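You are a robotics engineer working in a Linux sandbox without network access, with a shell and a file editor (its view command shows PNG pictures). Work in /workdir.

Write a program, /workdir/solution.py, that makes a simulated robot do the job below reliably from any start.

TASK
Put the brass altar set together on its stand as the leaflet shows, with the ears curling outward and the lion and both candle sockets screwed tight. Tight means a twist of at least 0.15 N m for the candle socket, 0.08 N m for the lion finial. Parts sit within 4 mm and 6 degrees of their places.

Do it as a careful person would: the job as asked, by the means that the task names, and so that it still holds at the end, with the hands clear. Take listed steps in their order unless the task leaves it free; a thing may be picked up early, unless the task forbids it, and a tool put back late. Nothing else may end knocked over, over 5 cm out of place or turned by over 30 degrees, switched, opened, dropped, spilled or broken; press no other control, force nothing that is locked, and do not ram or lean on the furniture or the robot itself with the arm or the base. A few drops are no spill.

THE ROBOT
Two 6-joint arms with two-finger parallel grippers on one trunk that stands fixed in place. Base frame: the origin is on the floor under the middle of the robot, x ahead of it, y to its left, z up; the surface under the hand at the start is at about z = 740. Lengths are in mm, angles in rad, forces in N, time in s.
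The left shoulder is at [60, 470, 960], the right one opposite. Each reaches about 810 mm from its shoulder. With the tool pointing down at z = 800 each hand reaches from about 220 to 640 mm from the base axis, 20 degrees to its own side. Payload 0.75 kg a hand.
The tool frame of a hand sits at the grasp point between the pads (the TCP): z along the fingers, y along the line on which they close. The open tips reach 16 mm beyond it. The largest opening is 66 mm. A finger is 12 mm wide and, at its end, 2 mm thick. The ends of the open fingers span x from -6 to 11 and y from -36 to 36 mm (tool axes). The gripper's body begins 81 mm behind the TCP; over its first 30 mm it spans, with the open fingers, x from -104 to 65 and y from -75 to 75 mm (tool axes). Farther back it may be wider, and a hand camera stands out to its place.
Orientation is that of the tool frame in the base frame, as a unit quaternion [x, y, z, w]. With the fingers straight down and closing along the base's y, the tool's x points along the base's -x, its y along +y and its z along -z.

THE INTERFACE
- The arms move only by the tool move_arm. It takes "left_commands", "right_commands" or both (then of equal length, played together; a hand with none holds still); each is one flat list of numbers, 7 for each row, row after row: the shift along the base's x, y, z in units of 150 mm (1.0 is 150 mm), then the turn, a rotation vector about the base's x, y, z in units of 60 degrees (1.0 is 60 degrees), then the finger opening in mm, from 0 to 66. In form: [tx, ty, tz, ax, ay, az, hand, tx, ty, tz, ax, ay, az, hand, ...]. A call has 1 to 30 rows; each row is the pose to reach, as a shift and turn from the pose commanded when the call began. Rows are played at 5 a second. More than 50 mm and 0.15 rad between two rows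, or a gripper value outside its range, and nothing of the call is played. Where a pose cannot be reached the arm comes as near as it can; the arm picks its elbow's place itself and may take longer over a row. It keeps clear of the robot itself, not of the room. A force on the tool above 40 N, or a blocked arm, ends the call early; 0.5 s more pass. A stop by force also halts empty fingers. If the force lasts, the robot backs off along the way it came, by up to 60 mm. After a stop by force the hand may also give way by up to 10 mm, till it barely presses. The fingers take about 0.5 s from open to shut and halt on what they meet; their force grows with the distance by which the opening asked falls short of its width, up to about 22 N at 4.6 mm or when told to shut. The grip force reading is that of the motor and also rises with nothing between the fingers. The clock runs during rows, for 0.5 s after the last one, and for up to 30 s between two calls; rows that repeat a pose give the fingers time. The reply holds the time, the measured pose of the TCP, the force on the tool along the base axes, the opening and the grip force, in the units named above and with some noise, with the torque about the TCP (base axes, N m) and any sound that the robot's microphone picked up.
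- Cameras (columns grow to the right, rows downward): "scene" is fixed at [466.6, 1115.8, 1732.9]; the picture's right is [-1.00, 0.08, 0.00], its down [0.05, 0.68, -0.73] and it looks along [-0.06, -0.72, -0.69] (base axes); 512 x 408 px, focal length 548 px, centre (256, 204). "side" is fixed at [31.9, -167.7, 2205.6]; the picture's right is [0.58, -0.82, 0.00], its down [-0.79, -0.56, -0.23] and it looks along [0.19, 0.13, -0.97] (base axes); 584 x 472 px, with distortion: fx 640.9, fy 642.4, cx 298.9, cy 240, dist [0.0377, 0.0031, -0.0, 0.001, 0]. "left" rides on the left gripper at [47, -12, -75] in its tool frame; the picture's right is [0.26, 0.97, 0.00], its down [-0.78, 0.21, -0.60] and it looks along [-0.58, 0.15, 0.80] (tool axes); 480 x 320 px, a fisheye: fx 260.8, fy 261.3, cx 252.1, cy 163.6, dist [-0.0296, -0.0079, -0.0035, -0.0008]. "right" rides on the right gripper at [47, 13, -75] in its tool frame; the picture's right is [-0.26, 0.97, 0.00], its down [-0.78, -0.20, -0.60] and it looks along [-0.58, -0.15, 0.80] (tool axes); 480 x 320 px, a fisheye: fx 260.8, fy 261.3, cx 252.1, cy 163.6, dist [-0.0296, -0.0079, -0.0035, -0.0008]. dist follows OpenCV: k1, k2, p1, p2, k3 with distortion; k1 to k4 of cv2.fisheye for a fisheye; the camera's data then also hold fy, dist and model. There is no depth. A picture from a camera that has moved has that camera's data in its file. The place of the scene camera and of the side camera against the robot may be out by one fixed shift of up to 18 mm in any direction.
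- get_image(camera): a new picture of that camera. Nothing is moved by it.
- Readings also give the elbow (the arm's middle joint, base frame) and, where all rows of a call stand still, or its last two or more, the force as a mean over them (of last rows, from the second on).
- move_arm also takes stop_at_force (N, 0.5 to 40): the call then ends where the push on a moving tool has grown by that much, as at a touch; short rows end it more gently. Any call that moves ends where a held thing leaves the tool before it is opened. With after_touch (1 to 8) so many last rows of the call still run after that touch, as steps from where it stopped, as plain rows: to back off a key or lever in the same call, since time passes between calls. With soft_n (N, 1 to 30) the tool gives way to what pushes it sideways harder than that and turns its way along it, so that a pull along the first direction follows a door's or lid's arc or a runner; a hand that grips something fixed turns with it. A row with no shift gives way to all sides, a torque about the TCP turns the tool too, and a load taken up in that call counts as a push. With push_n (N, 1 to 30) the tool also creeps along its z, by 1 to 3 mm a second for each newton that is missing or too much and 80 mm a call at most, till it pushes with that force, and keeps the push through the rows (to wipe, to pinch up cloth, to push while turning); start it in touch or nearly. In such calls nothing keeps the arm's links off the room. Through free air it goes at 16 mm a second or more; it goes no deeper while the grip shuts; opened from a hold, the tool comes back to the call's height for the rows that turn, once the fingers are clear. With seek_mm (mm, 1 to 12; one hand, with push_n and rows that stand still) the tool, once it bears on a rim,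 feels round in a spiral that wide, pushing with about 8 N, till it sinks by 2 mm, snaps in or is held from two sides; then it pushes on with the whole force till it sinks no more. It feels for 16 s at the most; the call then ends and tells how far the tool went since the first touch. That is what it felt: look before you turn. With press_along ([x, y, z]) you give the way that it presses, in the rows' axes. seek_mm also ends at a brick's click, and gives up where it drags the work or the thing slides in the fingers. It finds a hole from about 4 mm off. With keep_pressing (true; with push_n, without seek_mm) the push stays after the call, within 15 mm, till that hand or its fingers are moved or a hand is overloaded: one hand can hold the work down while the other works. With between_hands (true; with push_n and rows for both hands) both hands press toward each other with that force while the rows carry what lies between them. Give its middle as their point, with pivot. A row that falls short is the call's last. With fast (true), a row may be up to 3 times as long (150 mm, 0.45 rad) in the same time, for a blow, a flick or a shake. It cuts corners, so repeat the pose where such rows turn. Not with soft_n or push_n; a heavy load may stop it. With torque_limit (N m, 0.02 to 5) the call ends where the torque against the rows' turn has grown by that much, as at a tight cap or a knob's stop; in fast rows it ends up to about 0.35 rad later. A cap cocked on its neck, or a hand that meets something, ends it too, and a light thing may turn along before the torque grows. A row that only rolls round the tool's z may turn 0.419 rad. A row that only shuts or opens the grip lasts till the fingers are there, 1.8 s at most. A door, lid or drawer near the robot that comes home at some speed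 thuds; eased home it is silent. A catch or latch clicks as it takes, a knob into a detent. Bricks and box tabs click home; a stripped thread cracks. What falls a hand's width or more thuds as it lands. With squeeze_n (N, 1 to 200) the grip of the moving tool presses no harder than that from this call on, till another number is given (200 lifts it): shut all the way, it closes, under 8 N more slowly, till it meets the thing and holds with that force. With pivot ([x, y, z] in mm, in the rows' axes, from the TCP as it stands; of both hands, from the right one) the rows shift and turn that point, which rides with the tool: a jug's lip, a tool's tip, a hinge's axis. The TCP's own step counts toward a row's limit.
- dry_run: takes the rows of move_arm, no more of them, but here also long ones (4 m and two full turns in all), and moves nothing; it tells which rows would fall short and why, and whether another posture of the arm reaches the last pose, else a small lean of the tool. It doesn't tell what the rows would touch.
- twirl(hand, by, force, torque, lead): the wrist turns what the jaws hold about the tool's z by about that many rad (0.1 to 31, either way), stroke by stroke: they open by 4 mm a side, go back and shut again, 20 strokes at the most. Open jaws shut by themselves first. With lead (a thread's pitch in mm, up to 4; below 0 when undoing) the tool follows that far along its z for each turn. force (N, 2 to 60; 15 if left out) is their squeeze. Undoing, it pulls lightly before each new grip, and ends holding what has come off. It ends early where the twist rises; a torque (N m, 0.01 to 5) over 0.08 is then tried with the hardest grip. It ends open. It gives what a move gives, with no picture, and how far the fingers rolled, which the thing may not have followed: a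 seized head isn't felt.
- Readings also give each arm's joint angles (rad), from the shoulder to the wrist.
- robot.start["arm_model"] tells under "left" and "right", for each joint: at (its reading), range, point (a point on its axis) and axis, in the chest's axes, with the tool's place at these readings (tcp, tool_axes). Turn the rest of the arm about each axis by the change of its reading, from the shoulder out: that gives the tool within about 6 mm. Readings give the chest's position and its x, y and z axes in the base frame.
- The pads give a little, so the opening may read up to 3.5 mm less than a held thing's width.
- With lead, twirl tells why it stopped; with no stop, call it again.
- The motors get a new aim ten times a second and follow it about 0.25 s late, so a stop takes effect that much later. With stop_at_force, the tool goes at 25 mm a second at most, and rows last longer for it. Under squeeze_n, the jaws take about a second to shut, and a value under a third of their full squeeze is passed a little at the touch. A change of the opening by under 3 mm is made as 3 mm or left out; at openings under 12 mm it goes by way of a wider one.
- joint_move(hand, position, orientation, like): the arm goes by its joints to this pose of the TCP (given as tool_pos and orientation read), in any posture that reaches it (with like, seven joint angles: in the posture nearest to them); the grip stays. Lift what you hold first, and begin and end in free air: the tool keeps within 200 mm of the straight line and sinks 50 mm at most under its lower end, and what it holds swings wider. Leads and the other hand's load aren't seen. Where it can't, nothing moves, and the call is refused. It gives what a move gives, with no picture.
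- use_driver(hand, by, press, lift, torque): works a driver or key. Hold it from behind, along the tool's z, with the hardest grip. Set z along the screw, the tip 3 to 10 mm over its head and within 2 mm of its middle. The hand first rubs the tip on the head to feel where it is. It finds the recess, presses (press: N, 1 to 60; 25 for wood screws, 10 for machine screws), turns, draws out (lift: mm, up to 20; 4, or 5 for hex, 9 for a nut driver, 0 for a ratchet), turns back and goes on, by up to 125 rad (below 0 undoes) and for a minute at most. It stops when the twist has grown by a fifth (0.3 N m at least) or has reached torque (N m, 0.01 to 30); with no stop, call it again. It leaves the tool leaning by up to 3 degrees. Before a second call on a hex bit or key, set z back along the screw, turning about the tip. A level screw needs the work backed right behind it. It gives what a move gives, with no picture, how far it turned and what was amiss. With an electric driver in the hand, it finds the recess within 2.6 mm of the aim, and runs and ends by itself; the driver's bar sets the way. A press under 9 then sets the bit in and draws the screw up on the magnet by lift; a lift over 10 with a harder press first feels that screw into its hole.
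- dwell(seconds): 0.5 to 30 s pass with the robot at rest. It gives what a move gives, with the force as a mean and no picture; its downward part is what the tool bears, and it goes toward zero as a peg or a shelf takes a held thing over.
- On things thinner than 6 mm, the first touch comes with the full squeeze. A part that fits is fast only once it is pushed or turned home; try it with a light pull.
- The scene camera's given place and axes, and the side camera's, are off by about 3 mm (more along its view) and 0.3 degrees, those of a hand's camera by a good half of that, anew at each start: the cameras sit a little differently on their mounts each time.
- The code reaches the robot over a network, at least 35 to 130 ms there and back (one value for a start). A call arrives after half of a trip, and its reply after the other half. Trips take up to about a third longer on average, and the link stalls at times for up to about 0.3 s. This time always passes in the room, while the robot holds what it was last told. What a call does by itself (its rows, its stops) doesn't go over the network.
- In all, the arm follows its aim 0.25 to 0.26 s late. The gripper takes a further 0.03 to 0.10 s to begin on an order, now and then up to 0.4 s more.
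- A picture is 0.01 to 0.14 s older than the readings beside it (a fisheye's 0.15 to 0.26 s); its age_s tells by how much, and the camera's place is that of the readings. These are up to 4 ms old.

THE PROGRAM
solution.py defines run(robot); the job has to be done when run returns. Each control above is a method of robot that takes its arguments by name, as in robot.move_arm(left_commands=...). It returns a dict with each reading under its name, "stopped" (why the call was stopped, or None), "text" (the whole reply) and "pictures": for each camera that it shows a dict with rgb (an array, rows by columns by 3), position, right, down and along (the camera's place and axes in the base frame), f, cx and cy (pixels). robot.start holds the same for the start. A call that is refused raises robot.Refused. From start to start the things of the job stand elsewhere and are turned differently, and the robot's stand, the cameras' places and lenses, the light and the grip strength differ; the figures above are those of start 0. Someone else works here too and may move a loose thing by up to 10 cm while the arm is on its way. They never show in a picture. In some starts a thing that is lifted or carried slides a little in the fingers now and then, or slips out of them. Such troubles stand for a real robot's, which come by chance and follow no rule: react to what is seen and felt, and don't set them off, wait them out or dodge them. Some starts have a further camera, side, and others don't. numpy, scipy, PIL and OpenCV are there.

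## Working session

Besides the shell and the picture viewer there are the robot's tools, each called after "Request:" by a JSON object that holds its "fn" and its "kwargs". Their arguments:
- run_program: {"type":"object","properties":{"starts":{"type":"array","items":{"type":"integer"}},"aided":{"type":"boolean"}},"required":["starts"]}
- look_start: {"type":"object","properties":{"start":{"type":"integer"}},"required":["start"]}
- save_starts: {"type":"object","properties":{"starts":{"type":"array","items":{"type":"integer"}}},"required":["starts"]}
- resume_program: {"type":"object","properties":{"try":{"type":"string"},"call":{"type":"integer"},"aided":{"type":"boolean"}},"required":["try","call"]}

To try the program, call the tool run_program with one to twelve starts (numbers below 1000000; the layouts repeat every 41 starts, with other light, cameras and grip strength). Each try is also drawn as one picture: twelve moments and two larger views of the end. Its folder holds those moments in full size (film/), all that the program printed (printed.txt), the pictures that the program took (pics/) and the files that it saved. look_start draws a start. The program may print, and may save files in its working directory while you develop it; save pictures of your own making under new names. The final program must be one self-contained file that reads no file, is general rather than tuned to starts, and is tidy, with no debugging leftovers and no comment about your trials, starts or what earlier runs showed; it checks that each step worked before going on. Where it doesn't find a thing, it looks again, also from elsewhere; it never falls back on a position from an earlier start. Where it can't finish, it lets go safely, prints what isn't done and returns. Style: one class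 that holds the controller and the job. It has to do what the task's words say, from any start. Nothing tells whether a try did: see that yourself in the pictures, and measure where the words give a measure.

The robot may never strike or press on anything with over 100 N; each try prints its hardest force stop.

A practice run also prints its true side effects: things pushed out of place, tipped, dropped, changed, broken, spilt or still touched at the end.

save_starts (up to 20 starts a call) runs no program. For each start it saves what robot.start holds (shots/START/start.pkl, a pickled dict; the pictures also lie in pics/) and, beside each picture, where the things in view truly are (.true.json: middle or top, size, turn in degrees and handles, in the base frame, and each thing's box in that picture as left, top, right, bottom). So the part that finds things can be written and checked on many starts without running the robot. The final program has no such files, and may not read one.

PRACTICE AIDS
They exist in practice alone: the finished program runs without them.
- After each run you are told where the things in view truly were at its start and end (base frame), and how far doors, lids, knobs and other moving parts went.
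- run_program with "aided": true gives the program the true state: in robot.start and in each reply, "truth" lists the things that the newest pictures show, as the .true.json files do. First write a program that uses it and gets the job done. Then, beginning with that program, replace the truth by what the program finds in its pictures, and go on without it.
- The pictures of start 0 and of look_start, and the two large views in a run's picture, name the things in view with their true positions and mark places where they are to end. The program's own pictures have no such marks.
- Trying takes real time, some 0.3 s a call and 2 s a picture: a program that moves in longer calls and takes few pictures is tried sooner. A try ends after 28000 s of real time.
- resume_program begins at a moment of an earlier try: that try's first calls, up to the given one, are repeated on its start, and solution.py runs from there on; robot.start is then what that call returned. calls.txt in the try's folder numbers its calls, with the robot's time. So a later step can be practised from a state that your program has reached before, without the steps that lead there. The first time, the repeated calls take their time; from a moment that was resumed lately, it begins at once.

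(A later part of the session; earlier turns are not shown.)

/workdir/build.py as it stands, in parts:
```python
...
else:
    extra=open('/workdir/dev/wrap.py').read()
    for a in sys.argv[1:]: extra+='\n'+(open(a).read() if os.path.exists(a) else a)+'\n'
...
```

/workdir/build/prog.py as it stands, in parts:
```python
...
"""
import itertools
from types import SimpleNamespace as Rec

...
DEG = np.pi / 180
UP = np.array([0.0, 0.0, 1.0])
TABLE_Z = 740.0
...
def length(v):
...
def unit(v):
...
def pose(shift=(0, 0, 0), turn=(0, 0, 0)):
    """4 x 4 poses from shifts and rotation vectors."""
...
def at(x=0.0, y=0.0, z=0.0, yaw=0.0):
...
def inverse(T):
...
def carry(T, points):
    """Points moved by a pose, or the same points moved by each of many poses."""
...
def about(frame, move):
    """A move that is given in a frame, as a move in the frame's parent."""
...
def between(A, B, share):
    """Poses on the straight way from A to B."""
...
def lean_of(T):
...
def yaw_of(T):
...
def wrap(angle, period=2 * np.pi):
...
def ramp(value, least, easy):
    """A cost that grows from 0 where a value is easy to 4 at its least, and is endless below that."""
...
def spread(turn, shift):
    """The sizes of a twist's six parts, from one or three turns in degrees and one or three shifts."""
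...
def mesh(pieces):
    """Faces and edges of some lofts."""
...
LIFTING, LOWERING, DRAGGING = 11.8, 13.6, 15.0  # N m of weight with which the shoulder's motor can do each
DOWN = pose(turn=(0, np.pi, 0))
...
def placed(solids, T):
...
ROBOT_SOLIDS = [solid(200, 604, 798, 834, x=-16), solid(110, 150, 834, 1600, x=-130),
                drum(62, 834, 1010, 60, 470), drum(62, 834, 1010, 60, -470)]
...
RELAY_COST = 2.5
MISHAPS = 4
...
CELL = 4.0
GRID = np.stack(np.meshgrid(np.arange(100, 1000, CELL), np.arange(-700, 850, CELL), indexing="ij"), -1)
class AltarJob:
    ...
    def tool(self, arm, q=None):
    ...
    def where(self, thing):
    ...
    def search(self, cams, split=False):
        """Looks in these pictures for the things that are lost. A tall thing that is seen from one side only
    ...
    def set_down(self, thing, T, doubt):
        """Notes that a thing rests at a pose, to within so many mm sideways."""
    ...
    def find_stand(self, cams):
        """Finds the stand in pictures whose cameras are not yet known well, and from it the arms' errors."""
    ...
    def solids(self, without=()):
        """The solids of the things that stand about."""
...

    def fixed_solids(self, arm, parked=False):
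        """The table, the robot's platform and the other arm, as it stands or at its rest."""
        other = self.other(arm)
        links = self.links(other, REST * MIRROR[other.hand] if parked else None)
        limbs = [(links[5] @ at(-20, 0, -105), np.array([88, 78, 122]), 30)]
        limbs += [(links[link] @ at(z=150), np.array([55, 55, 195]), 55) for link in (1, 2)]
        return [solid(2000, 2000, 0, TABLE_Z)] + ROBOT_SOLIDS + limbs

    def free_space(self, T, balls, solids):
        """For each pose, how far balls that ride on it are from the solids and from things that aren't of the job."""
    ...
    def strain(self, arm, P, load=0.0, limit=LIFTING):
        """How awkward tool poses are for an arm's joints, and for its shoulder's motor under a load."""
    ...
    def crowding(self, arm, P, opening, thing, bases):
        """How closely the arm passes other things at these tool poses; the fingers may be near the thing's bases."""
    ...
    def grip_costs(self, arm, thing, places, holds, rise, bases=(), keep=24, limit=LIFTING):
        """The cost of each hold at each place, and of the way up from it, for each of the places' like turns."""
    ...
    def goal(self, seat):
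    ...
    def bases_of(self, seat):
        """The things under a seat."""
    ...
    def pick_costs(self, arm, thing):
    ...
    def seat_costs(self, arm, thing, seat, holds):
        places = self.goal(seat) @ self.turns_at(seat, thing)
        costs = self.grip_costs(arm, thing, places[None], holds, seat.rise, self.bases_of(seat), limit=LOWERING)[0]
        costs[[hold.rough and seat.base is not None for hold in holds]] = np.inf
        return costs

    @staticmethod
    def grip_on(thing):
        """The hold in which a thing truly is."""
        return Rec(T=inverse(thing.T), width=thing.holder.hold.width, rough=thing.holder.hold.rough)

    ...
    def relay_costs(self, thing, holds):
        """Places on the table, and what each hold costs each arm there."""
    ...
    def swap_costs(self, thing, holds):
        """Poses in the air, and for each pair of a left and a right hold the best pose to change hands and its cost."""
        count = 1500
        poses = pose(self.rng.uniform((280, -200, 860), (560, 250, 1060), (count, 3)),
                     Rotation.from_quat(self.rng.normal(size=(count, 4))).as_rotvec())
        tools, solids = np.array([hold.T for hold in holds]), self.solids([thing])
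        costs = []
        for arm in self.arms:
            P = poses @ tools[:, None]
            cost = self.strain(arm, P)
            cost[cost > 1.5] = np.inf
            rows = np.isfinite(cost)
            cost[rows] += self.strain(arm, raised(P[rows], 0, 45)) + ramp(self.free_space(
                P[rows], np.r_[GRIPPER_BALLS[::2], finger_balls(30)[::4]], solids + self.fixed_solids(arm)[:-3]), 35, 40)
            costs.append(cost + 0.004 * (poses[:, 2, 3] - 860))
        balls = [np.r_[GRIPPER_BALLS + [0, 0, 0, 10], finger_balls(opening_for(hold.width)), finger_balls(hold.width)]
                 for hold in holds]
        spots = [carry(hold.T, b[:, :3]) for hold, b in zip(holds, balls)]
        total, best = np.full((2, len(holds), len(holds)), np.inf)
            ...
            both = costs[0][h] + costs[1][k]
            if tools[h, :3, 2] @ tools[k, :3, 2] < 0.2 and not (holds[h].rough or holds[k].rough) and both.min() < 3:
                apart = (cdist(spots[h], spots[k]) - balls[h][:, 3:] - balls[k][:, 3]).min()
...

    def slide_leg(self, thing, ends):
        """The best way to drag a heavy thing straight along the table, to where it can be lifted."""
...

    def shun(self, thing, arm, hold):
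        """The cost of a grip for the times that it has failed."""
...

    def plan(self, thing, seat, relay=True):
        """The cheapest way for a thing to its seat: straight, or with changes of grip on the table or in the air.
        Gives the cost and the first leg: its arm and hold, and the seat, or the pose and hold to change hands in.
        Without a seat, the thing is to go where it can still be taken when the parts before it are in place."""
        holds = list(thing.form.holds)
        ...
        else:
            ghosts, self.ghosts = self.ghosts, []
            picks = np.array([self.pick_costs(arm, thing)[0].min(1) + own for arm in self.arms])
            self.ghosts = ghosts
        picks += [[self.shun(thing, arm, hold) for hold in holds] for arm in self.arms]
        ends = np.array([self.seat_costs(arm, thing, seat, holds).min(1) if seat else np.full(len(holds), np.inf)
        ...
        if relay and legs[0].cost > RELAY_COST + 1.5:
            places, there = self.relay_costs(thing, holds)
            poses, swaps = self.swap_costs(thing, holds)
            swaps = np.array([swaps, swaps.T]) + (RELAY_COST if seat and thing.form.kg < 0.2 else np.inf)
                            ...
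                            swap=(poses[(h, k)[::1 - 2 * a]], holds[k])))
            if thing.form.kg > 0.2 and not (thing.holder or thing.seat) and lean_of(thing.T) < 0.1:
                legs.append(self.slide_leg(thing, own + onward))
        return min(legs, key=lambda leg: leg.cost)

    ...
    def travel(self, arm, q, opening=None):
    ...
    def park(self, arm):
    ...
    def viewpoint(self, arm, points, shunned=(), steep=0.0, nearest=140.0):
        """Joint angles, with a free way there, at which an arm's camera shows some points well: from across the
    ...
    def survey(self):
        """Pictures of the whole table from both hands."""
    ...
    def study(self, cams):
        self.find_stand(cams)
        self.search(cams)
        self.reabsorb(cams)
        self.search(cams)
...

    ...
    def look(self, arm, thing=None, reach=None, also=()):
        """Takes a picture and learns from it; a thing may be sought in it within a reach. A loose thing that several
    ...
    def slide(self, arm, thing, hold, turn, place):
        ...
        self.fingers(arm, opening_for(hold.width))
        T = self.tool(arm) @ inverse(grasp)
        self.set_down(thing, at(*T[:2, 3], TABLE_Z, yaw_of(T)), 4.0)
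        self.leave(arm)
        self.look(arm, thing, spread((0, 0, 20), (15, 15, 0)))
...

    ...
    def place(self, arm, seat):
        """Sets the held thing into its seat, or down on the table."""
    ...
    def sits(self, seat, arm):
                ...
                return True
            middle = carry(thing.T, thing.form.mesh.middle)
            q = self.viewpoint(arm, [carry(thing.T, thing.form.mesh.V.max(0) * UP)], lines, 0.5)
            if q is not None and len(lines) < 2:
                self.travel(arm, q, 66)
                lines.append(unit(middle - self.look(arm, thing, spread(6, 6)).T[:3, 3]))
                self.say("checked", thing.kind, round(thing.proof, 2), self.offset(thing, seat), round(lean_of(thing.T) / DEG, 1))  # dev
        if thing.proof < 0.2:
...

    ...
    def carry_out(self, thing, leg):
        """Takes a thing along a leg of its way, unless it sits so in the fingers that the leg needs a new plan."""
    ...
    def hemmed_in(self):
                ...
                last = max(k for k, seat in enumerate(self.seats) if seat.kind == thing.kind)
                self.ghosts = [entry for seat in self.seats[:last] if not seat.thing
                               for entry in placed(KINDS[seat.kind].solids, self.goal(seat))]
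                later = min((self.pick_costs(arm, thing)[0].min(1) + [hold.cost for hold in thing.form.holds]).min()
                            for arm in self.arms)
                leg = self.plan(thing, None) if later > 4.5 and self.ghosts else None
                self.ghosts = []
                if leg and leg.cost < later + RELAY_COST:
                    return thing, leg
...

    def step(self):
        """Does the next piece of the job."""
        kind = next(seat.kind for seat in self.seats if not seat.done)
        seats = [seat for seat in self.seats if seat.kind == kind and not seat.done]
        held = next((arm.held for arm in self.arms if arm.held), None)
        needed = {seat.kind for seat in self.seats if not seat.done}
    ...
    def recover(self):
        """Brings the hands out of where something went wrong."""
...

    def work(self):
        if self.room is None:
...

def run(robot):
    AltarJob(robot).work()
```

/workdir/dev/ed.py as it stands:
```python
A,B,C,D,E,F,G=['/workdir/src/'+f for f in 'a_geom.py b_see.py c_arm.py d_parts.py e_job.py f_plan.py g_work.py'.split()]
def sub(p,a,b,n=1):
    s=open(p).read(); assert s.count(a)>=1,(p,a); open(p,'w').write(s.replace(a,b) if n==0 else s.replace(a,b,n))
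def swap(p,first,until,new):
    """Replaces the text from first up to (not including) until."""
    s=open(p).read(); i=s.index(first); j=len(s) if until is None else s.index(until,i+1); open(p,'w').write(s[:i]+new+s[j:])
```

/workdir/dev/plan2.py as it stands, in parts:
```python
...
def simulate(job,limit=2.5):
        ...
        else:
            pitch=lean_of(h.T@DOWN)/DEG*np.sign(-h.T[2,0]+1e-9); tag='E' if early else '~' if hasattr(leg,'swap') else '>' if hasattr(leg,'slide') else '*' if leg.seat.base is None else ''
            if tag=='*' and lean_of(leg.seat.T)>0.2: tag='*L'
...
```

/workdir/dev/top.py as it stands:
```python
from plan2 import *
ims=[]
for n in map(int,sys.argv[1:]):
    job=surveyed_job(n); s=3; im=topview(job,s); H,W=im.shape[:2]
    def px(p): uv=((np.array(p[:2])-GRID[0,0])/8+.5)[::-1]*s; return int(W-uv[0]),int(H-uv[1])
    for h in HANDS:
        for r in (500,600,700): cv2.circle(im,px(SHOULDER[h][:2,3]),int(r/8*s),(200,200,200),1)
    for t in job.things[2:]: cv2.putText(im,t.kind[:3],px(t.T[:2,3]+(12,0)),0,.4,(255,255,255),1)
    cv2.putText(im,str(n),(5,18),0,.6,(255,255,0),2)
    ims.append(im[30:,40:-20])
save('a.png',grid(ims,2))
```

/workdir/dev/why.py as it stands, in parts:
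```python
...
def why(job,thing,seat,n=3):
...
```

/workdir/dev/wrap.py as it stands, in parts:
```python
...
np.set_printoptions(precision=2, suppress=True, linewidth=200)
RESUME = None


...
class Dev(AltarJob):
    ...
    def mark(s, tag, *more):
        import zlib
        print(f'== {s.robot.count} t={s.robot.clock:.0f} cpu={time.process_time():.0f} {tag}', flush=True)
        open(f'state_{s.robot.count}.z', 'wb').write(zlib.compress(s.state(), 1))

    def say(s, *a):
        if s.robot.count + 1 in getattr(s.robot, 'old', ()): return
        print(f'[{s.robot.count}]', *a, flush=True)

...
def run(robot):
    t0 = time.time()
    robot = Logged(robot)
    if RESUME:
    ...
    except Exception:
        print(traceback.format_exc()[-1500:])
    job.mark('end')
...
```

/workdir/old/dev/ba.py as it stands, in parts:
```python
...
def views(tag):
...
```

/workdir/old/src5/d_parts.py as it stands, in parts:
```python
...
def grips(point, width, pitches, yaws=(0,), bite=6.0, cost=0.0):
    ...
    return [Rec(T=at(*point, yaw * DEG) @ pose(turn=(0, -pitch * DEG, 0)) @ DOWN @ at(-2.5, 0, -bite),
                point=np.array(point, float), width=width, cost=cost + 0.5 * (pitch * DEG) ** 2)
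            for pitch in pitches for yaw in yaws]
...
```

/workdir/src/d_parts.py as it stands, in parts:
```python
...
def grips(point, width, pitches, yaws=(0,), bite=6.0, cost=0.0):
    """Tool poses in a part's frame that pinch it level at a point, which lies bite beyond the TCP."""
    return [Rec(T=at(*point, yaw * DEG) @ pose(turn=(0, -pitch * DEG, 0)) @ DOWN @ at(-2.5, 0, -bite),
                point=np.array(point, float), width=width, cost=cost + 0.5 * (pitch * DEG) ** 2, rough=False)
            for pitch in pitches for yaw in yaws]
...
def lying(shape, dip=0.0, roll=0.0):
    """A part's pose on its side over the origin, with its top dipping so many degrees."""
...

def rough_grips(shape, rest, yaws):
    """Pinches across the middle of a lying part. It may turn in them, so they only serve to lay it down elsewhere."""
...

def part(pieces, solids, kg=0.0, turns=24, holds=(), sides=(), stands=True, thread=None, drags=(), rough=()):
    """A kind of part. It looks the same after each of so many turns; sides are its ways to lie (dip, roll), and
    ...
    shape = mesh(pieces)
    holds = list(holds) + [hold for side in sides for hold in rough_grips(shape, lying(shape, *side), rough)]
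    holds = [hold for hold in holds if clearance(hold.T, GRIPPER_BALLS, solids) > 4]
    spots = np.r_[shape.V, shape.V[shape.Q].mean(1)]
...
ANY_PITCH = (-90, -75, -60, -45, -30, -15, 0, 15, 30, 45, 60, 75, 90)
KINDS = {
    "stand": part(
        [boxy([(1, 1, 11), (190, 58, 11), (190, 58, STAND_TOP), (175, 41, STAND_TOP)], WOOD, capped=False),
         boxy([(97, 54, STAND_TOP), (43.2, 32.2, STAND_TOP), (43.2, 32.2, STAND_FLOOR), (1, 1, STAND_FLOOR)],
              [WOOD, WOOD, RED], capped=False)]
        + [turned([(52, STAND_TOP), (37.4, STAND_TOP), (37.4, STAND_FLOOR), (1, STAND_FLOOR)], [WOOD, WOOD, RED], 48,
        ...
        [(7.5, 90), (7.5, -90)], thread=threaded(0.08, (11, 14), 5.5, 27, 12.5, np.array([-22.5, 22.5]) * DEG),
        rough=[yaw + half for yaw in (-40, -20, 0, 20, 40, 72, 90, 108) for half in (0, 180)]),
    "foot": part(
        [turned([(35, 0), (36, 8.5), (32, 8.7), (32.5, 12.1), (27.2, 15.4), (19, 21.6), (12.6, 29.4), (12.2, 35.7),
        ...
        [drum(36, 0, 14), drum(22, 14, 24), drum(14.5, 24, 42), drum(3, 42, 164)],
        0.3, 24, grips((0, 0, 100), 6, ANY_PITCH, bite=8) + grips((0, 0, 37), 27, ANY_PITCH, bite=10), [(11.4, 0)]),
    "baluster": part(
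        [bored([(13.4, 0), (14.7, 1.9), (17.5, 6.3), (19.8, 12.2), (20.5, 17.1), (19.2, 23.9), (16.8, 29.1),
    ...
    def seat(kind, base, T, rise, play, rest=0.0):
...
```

```bash
cd /workdir/dev && export OMP_NUM_THREADS=1 && python - <<'E'
from ed import *
sub(D,''', cost=cost + 0.5 * (pitch * DEG) ** 2, rough=False)''',''', cost=cost + 0.5 * (pitch * DEG) ** 2)''')
swap(D,'def rough_grips(','def part(','')
sub(D,'drags=(), rough=()):','drags=()):')
sub(D,'''    holds = list(holds) + [hold for side in sides for hold in rough_grips(shape, lying(shape, *side), rough)]
''','')
sub(D,''',
        rough=[yaw + half for yaw in (-40, -20, 0, 20, 40, 72, 90, 108) for half in (0, 180)]),''','),')
sub(F,'''        costs = self.grip_costs(arm, thing, places[None], holds, seat.rise, self.bases_of(seat), limit=LOWERING)[0]
        costs[[hold.rough and seat.base is not None for hold in holds]] = np.inf
        return costs
''','''        return self.grip_costs(arm, thing, places[None], holds, seat.rise, self.bases_of(seat), limit=LOWERING)[0]
''')
sub(F,', rough=thing.holder.hold.rough)',')')
sub(F,' and not (holds[h].rough or holds[k].rough)','')
sub(D,'''0.3, 24, grips((0, 0, 100), 6, ANY_PITCH, bite=8) + grips((0, 0, 37), 27, ANY_PITCH, bite=10), [(11.4, 0)]),''','''0.3, 24, grips((0, 0, 100), 6, ANY_PITCH, bite=8) + grips((0, 0, 37), 27, ANY_PITCH, bite=10)
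        + grips((0, 0, 125), 6, (-75, -68, -60, 60, 68, 75), bite=11, cost=0.5), [(11.4, 0)]),''')
swap(F,'    def slide_leg(self, thing, ends):','    def shun(','''    def pinches(self, thing, count=2500):
        """The best of many level pinches across a lying thing. It may turn in them, so they only serve to drag it."""
        points = carry(thing.T, thing.form.mesh.V[::3])
        ahead, pitch = self.rng.uniform(-16, 16, count), self.rng.uniform(-50, 50, count) * DEG
        spots = at(*points.mean(0) + 2 * UP, self.rng.uniform(0, 2 * np.pi, count)) @ at(ahead)
        local = carry(inverse(spots), points)
        across = np.ma.array(local[..., 1], mask=abs(local[..., 0]) > 7)
        low, high = across.min(1).filled(0), across.max(1).filled(0)
        P = spots @ at(y=(low + high) / 2) @ pose(turn=np.outer(pitch, (0, 1, 0))) @ DOWN @ at(-2.5, 0, -12)
        own = np.where(abs(high - low - 31) < 24, 0.5 + abs(ahead) / 16, np.inf)
        holds = []
        for arm in self.arms:
            cost = own + self.strain(arm, P)
            rows = np.argsort(cost)[:300]
            cost = cost[rows] + self.crowding(arm, P[rows], 62, thing, [])
            holds += [Rec(T=inverse(thing.T) @ P[k], width=round(high[k] - low[k]), cost=own[k])
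                      for k in rows[np.argsort(cost)[:min(8, np.isfinite(cost).sum())]]]
        return holds

    def slide_leg(self, thing, ends):
        """The best way to drag a thing straight along the table, to where it can be lifted."""
        form, count, lies = thing.form, 400, lean_of(thing.T) > 0.1
        moves = at(*self.rng.uniform(-260, 260, (2, count)), 0, self.rng.normal(0, 40 if lies else 15, count) * DEG)
        places = about(pose(thing.T[:3, 3]), moves) @ thing.T
        ways = np.array([between(thing.T, place, np.linspace(0, 1, 16)) for place in places])
        cells = np.rint((ways[:, -1, :2, 3] - GRID[0, 0]) / (2 * CELL)).astype(int)
        space = self.free_space(ways[:, 1:], form.balls, self.solids([thing]) + ROBOT_SOLIDS).min(1)
        keep = (space > 5) & (self.bare[tuple(np.clip(cells, 0, np.array(self.bare.shape) - 1).T)] > 45)
        ways, turns = ways[keep], at(yaw=np.arange(form.turns) * 2 * np.pi / form.turns)
        holds, legs = self.pinches(thing) if lies else form.drags, [Rec(cost=np.inf)]
        if not (holds and len(ways)):
            return legs[0]
        onward = np.min([self.grip_costs(arm, thing, ways[:, -1, None] @ turns, form.holds, 15).min(2) + end
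                         for arm, end in zip(self.arms, ends)], (0, 2))
        onward += (RELAY_COST + ramp(space[keep], 5, 20) + 0.005 * length(moves[keep, :3, 3])
                   + abs(yaw_of(moves[keep])) * (0.5 if lies else 2))
        for arm, turn in itertools.product(self.arms, turns[:1] if lies else turns):
            costs = self.grip_costs(arm, thing, ways[:, ::5] @ turn, holds, -10, limit=DRAGGING).max(2)
            costs += onward[:, None] + [hold.cost + self.shun(thing, arm, hold) for hold in holds]
            for p, h in np.argwhere(costs <= costs.min(initial=1e3))[:1]:
                legs.append(Rec(cost=costs[p, h], arm=arm, hold=holds[h], slide=(turn, ways[p, -1])))
        return min(legs, key=lambda leg: leg.cost)

''')
sub(F,'''            if thing.form.kg > 0.2 and not (thing.holder or thing.seat) and lean_of(thing.T) < 0.1:
''','''            if not (thing.holder or thing.seat) and (thing.form.kg > 0.2 or lean_of(thing.T) > 1) and picks.min() > 2:
''')
sub(G,'''        T = self.tool(arm) @ inverse(grasp)
        self.set_down(thing, at(*T[:2, 3], TABLE_Z, yaw_of(T)), 4.0)
''','''        T, known = self.tool(arm) @ inverse(grasp), thing.T
        self.set_down(thing, at(*T[:2, 3], known[2, 3], yaw_of(T @ inverse(known))) @ pose(-known[:3, 3]) @ known, 4.0)
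''')
E
cd .. && python build.py && cd dev && (python plan2.py 1 8 9 17 > /tmp/a.txt 2>&1 & python plan2.py 20 15 10 14 6 > /tmp/b.txt 2>&1; wait; cat /tmp/a.txt /tmp/b.txt)
```

```text
2026 lines
1  fooE:r68/w6=7.6 bur>180:l-60/w5=13.2 bur:l45/w56=3.3 ear~:r-30/w8=6.1 lid:r60/w4=3.4 lio:l-75/w28=5.9 [lio l35:75] [soc l25:125] [soc r35:120] can*:r0/w16=3.5 (slowest 3s) 15s
8  bur>120:l-30/w56=4.6 ear~:r-30/w8=6.7 lion:NONE [lio l35:110] [soc r15:140] (slowest 6s) 21s
9  ear~:r-30/w8=6.0 lio*L:l90/w28=5.9 [lio l25:115] [soc r45:60] (slowest 3s) 11s
17  ear~:r15/w8=6.4 lid:r-45/w4=3.0 lio>165:r99/w48=6.2 [lio l25:110] [soc r35:130] can*:r0/w16=3.0 (slowest 5s) 14s
20  balE:l60/w25=6.2 bur>37:l30/w56=4.6 lioE:r-68/w32=10.7 ear~:r-30/w8=6.5 lio:r-60/w28=4.8 [lio l25:105] [soc r35:120] can*:r15/w16=3.6 (slowest 6s) 26s
15  bur>186:l20/w5=5.7 ear:l60/w8=4.4 ear~:r-30/w8=5.8 lid:r60/w4=3.6 [lio l35:105] foo:l-60/w6=3.5 foo>59:r60/w6=8.7 foo:r-60/w6=3.0 [soc l15:140] [soc r45:90] (slowest 6s) 22s
10  lioE:r106/w44=6.9 lid:r45/w4=2.7 lio>11:r-92/w54=7.4 lio:r-60/w28=4.0 [soc r25:145] (slowest 4s) 20s
14  lioE:r110/w28=6.6 lio:r-60/w28=3.6 [lio l25:135] (slowest 4s) 12s
6  ear:l30/w8=2.7 lid:r-45/w4=4.8 lio~:r-90/w28=5.6 [soc l35:130] (slowest 4s) 12s
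```

```bash
cd /workdir/dev && export OMP_NUM_THREADS=1 && python - <<'E'
from ed import *
sub(A,'import itertools\n','import contextlib\nimport itertools\n')
sub(F,'''    def fixed_solids(self''','''    @contextlib.contextmanager
    def supposing(self, ghosts):
        """Plans as if these solids stood there already."""
        self.ghosts = list(ghosts)
        yield
        self.ghosts = []

    def fixed_solids(self''')
sub(F,'def slide_leg(self, thing, ends):','def slide_leg(self, thing, ends, ghosts):')
sub(F,'''        onward = np.min([self.grip_costs(arm, thing, ways[:, -1, None] @ turns, form.holds, 15).min(2) + end
                         for arm, end in zip(self.arms, ends)], (0, 2))
''','''        with self.supposing(ghosts):
            onward = np.min([self.grip_costs(arm, thing, ways[:, -1, None] @ turns, form.holds, 15).min(2) + end
                             for arm, end in zip(self.arms, ends)], (0, 2))
''')
sub(F,'def plan(self, thing, seat, relay=True):','def plan(self, thing, seat, relay=True, ghosts=()):')
sub(F,'''        Without a seat, the thing is to go where it can still be taken when the parts before it are in place."""''','''        Without a seat, the thing is to go to a place on the table where it can be taken in spite of the ghosts."""''')
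sub(F,'''            ghosts, self.ghosts = self.ghosts, []
            picks = np.array([self.pick_costs(arm, thing)[0].min(1) + own for arm in self.arms])
            self.ghosts = ghosts
''','''            picks = np.array([self.pick_costs(arm, thing)[0].min(1) + own for arm in self.arms])
''')
sub(F,'''            places, there = self.relay_costs(thing, holds)
''','''            with self.supposing(ghosts):
                places, there = self.relay_costs(thing, holds)
''')
sub(F,'self.slide_leg(thing, own + onward))','self.slide_leg(thing, own + onward, ghosts))')
swap(G,'                self.ghosts = [entry for seat','                if leg and leg.cost','''                ghosts = [entry for seat in self.seats[:last] if not seat.thing
                          for entry in placed(KINDS[seat.kind].solids, self.goal(seat))]
                with self.supposing(ghosts):
                    later = min((self.pick_costs(arm, thing)[0].min(1) + [hold.cost for hold in thing.form.holds]).min()
                                for arm in self.arms)
                leg = self.plan(thing, None, ghosts=ghosts) if later > 4.5 and ghosts else None
''')
sub('/workdir/dev/plan2.py',"tag='E' if early else '~' if","tag='E'+'>'*hasattr(leg,'slide') if early else '~' if")
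E
cd .. && python build.py && cd dev && (python plan2.py 8 10 > /tmp/a.txt 2>&1 & python plan2.py 20 15 > /tmp/b.txt 2>&1; wait; cat /tmp/a.txt /tmp/b.txt)
```

```text
2034 lines
8  bur>120:l-30/w56=4.6 lioE>:r-66/w39=21.3 lioE>:r-83/w54=5.6 ear~:r-30/w8=6.5 lio:r-75/w28=4.8 [lio l35:110] [soc r15:140] (slowest 6s) 23s
10  lioE>:r106/w44=6.4 lid:r45/w4=2.7 lio:r-60/w28=3.7 [soc r25:145] (slowest 4s) 10s
20  lioE>:r-72/w40=16.7 lioE>:r-73/w43=5.3 balE:l60/w25=6.2 bur>37:l30/w56=4.5 ear~:r-30/w8=6.0 lio:r-75/w28=4.4 [lio l25:105] [soc r35:120] can*:r15/w16=3.5 (slowest 3s) 20s
15  fooE>:r60/w6=8.2 bur>186:l20/w5=5.7 ear:l60/w8=4.4 ear~:r30/w8=6.0 lid:r60/w4=3.6 [lio l35:105] foo:l-60/w6=3.5 [soc l15:140] [soc r45:90] (slowest 2s) 12s
```

```bash
cd /workdir/dev && export OMP_NUM_THREADS=1 && python - <<'E'
from ed import *
swap(G,'    def work(self):','def run(robot)','''    def attempt(self, action):
        """Gets the hands free and does something. Returns whether that went well."""
        try:
            self.recover()
            action()
            return True
        except (RuntimeError, self.robot.Refused) as mishap:
            print(f"Setback: {mishap}.")
            self.say("SETBACK", mishap)  # dev
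            return False

    def stand_back(self):
        """Sets down what is still held and takes both hands away."""
        for arm in self.arms:
            while arm.held:
                self.carry_out(arm.held, self.plan(arm.held, None))
        for arm in self.arms:
            self.park(arm)

    def work(self):
        mishaps = 0
        while mishaps < MISHAPS and not all(seat.done for seat in self.seats):
            mishaps += not self.attempt(self.step)
        if self.room is not None:
            any(self.attempt(self.stand_back) for _ in range(3))
        undone = [seat.kind for seat in self.seats if not seat.done]
        print("Not done: " + ", ".join(undone) + "." if undone else "The altar set is together.")


''')
sub(G,'''        """Does the next piece of the job."""
''','''        """Does the next piece of the job."""
        if self.room is None:
            return self.study(self.survey())
''')
sub(G,'''        self.find_stand(cams)
        self.search(cams)
''','''        if not self.find_stand(cams):
            raise RuntimeError("the stand isn't to be seen")
        self.search(cams)
''')
sub(G,'''            middle = carry(thing.T, thing.form.mesh.middle)
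            q = self.viewpoint(arm, [carry(thing.T, thing.form.mesh.V.max(0) * UP)], lines, 0.5)
            if q is not None and len(lines) < 2:
                self.travel(arm, q, 66)
                lines.append(unit(middle - self.look(arm, thing, spread(6, 6)).T[:3, 3]))
''','''            top = carry(thing.T, thing.form.mesh.V.max(0) * UP)
            q = self.viewpoint(arm, [top], lines, 0.5) if len(lines) < 2 else None
            if q is not None:
                self.travel(arm, q, 66)
                lines.append(unit(top - self.look(arm, thing, spread(6, 6)).T[:3, 3]))
''')
W='/workdir/dev/wrap.py'
sub(W,'''        print(f'== {s.robot.count} t={s.robot.clock:.0f} cpu={time.process_time():.0f} {tag}', flush=True)
''','''        print(f'== {s.robot.count} t={s.robot.clock:.0f} cpu={time.process_time():.0f} {tag}', file=SAID, flush=True)
        if time.time() - BEGUN > WALL and tag != 'end': raise TimeoutError
''')
sub(W,'''print(f'[{s.robot.count}]', *a, flush=True)''','''print(f'[{s.robot.count}]', *a, file=SAID, flush=True)''')
sub(W,'RESUME = None\n','RESUME, SAID, BEGUN, WALL = None, sys.stdout, time.time(), 7000\n')
sub(W,'''    t0 = time.time()
''','''    global SAID
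    t0, SAID = time.time(), open('said.txt', 'w')
''')
sub(W,"traceback.format_exc()[-1500:]","traceback.format_exc()[-500:]")
E
cd .. && python build.py && (python -m pyflakes build/prog.py 2>&1 | head)
```

```text
2051 lines
python3.13: No module named pyflakes
```

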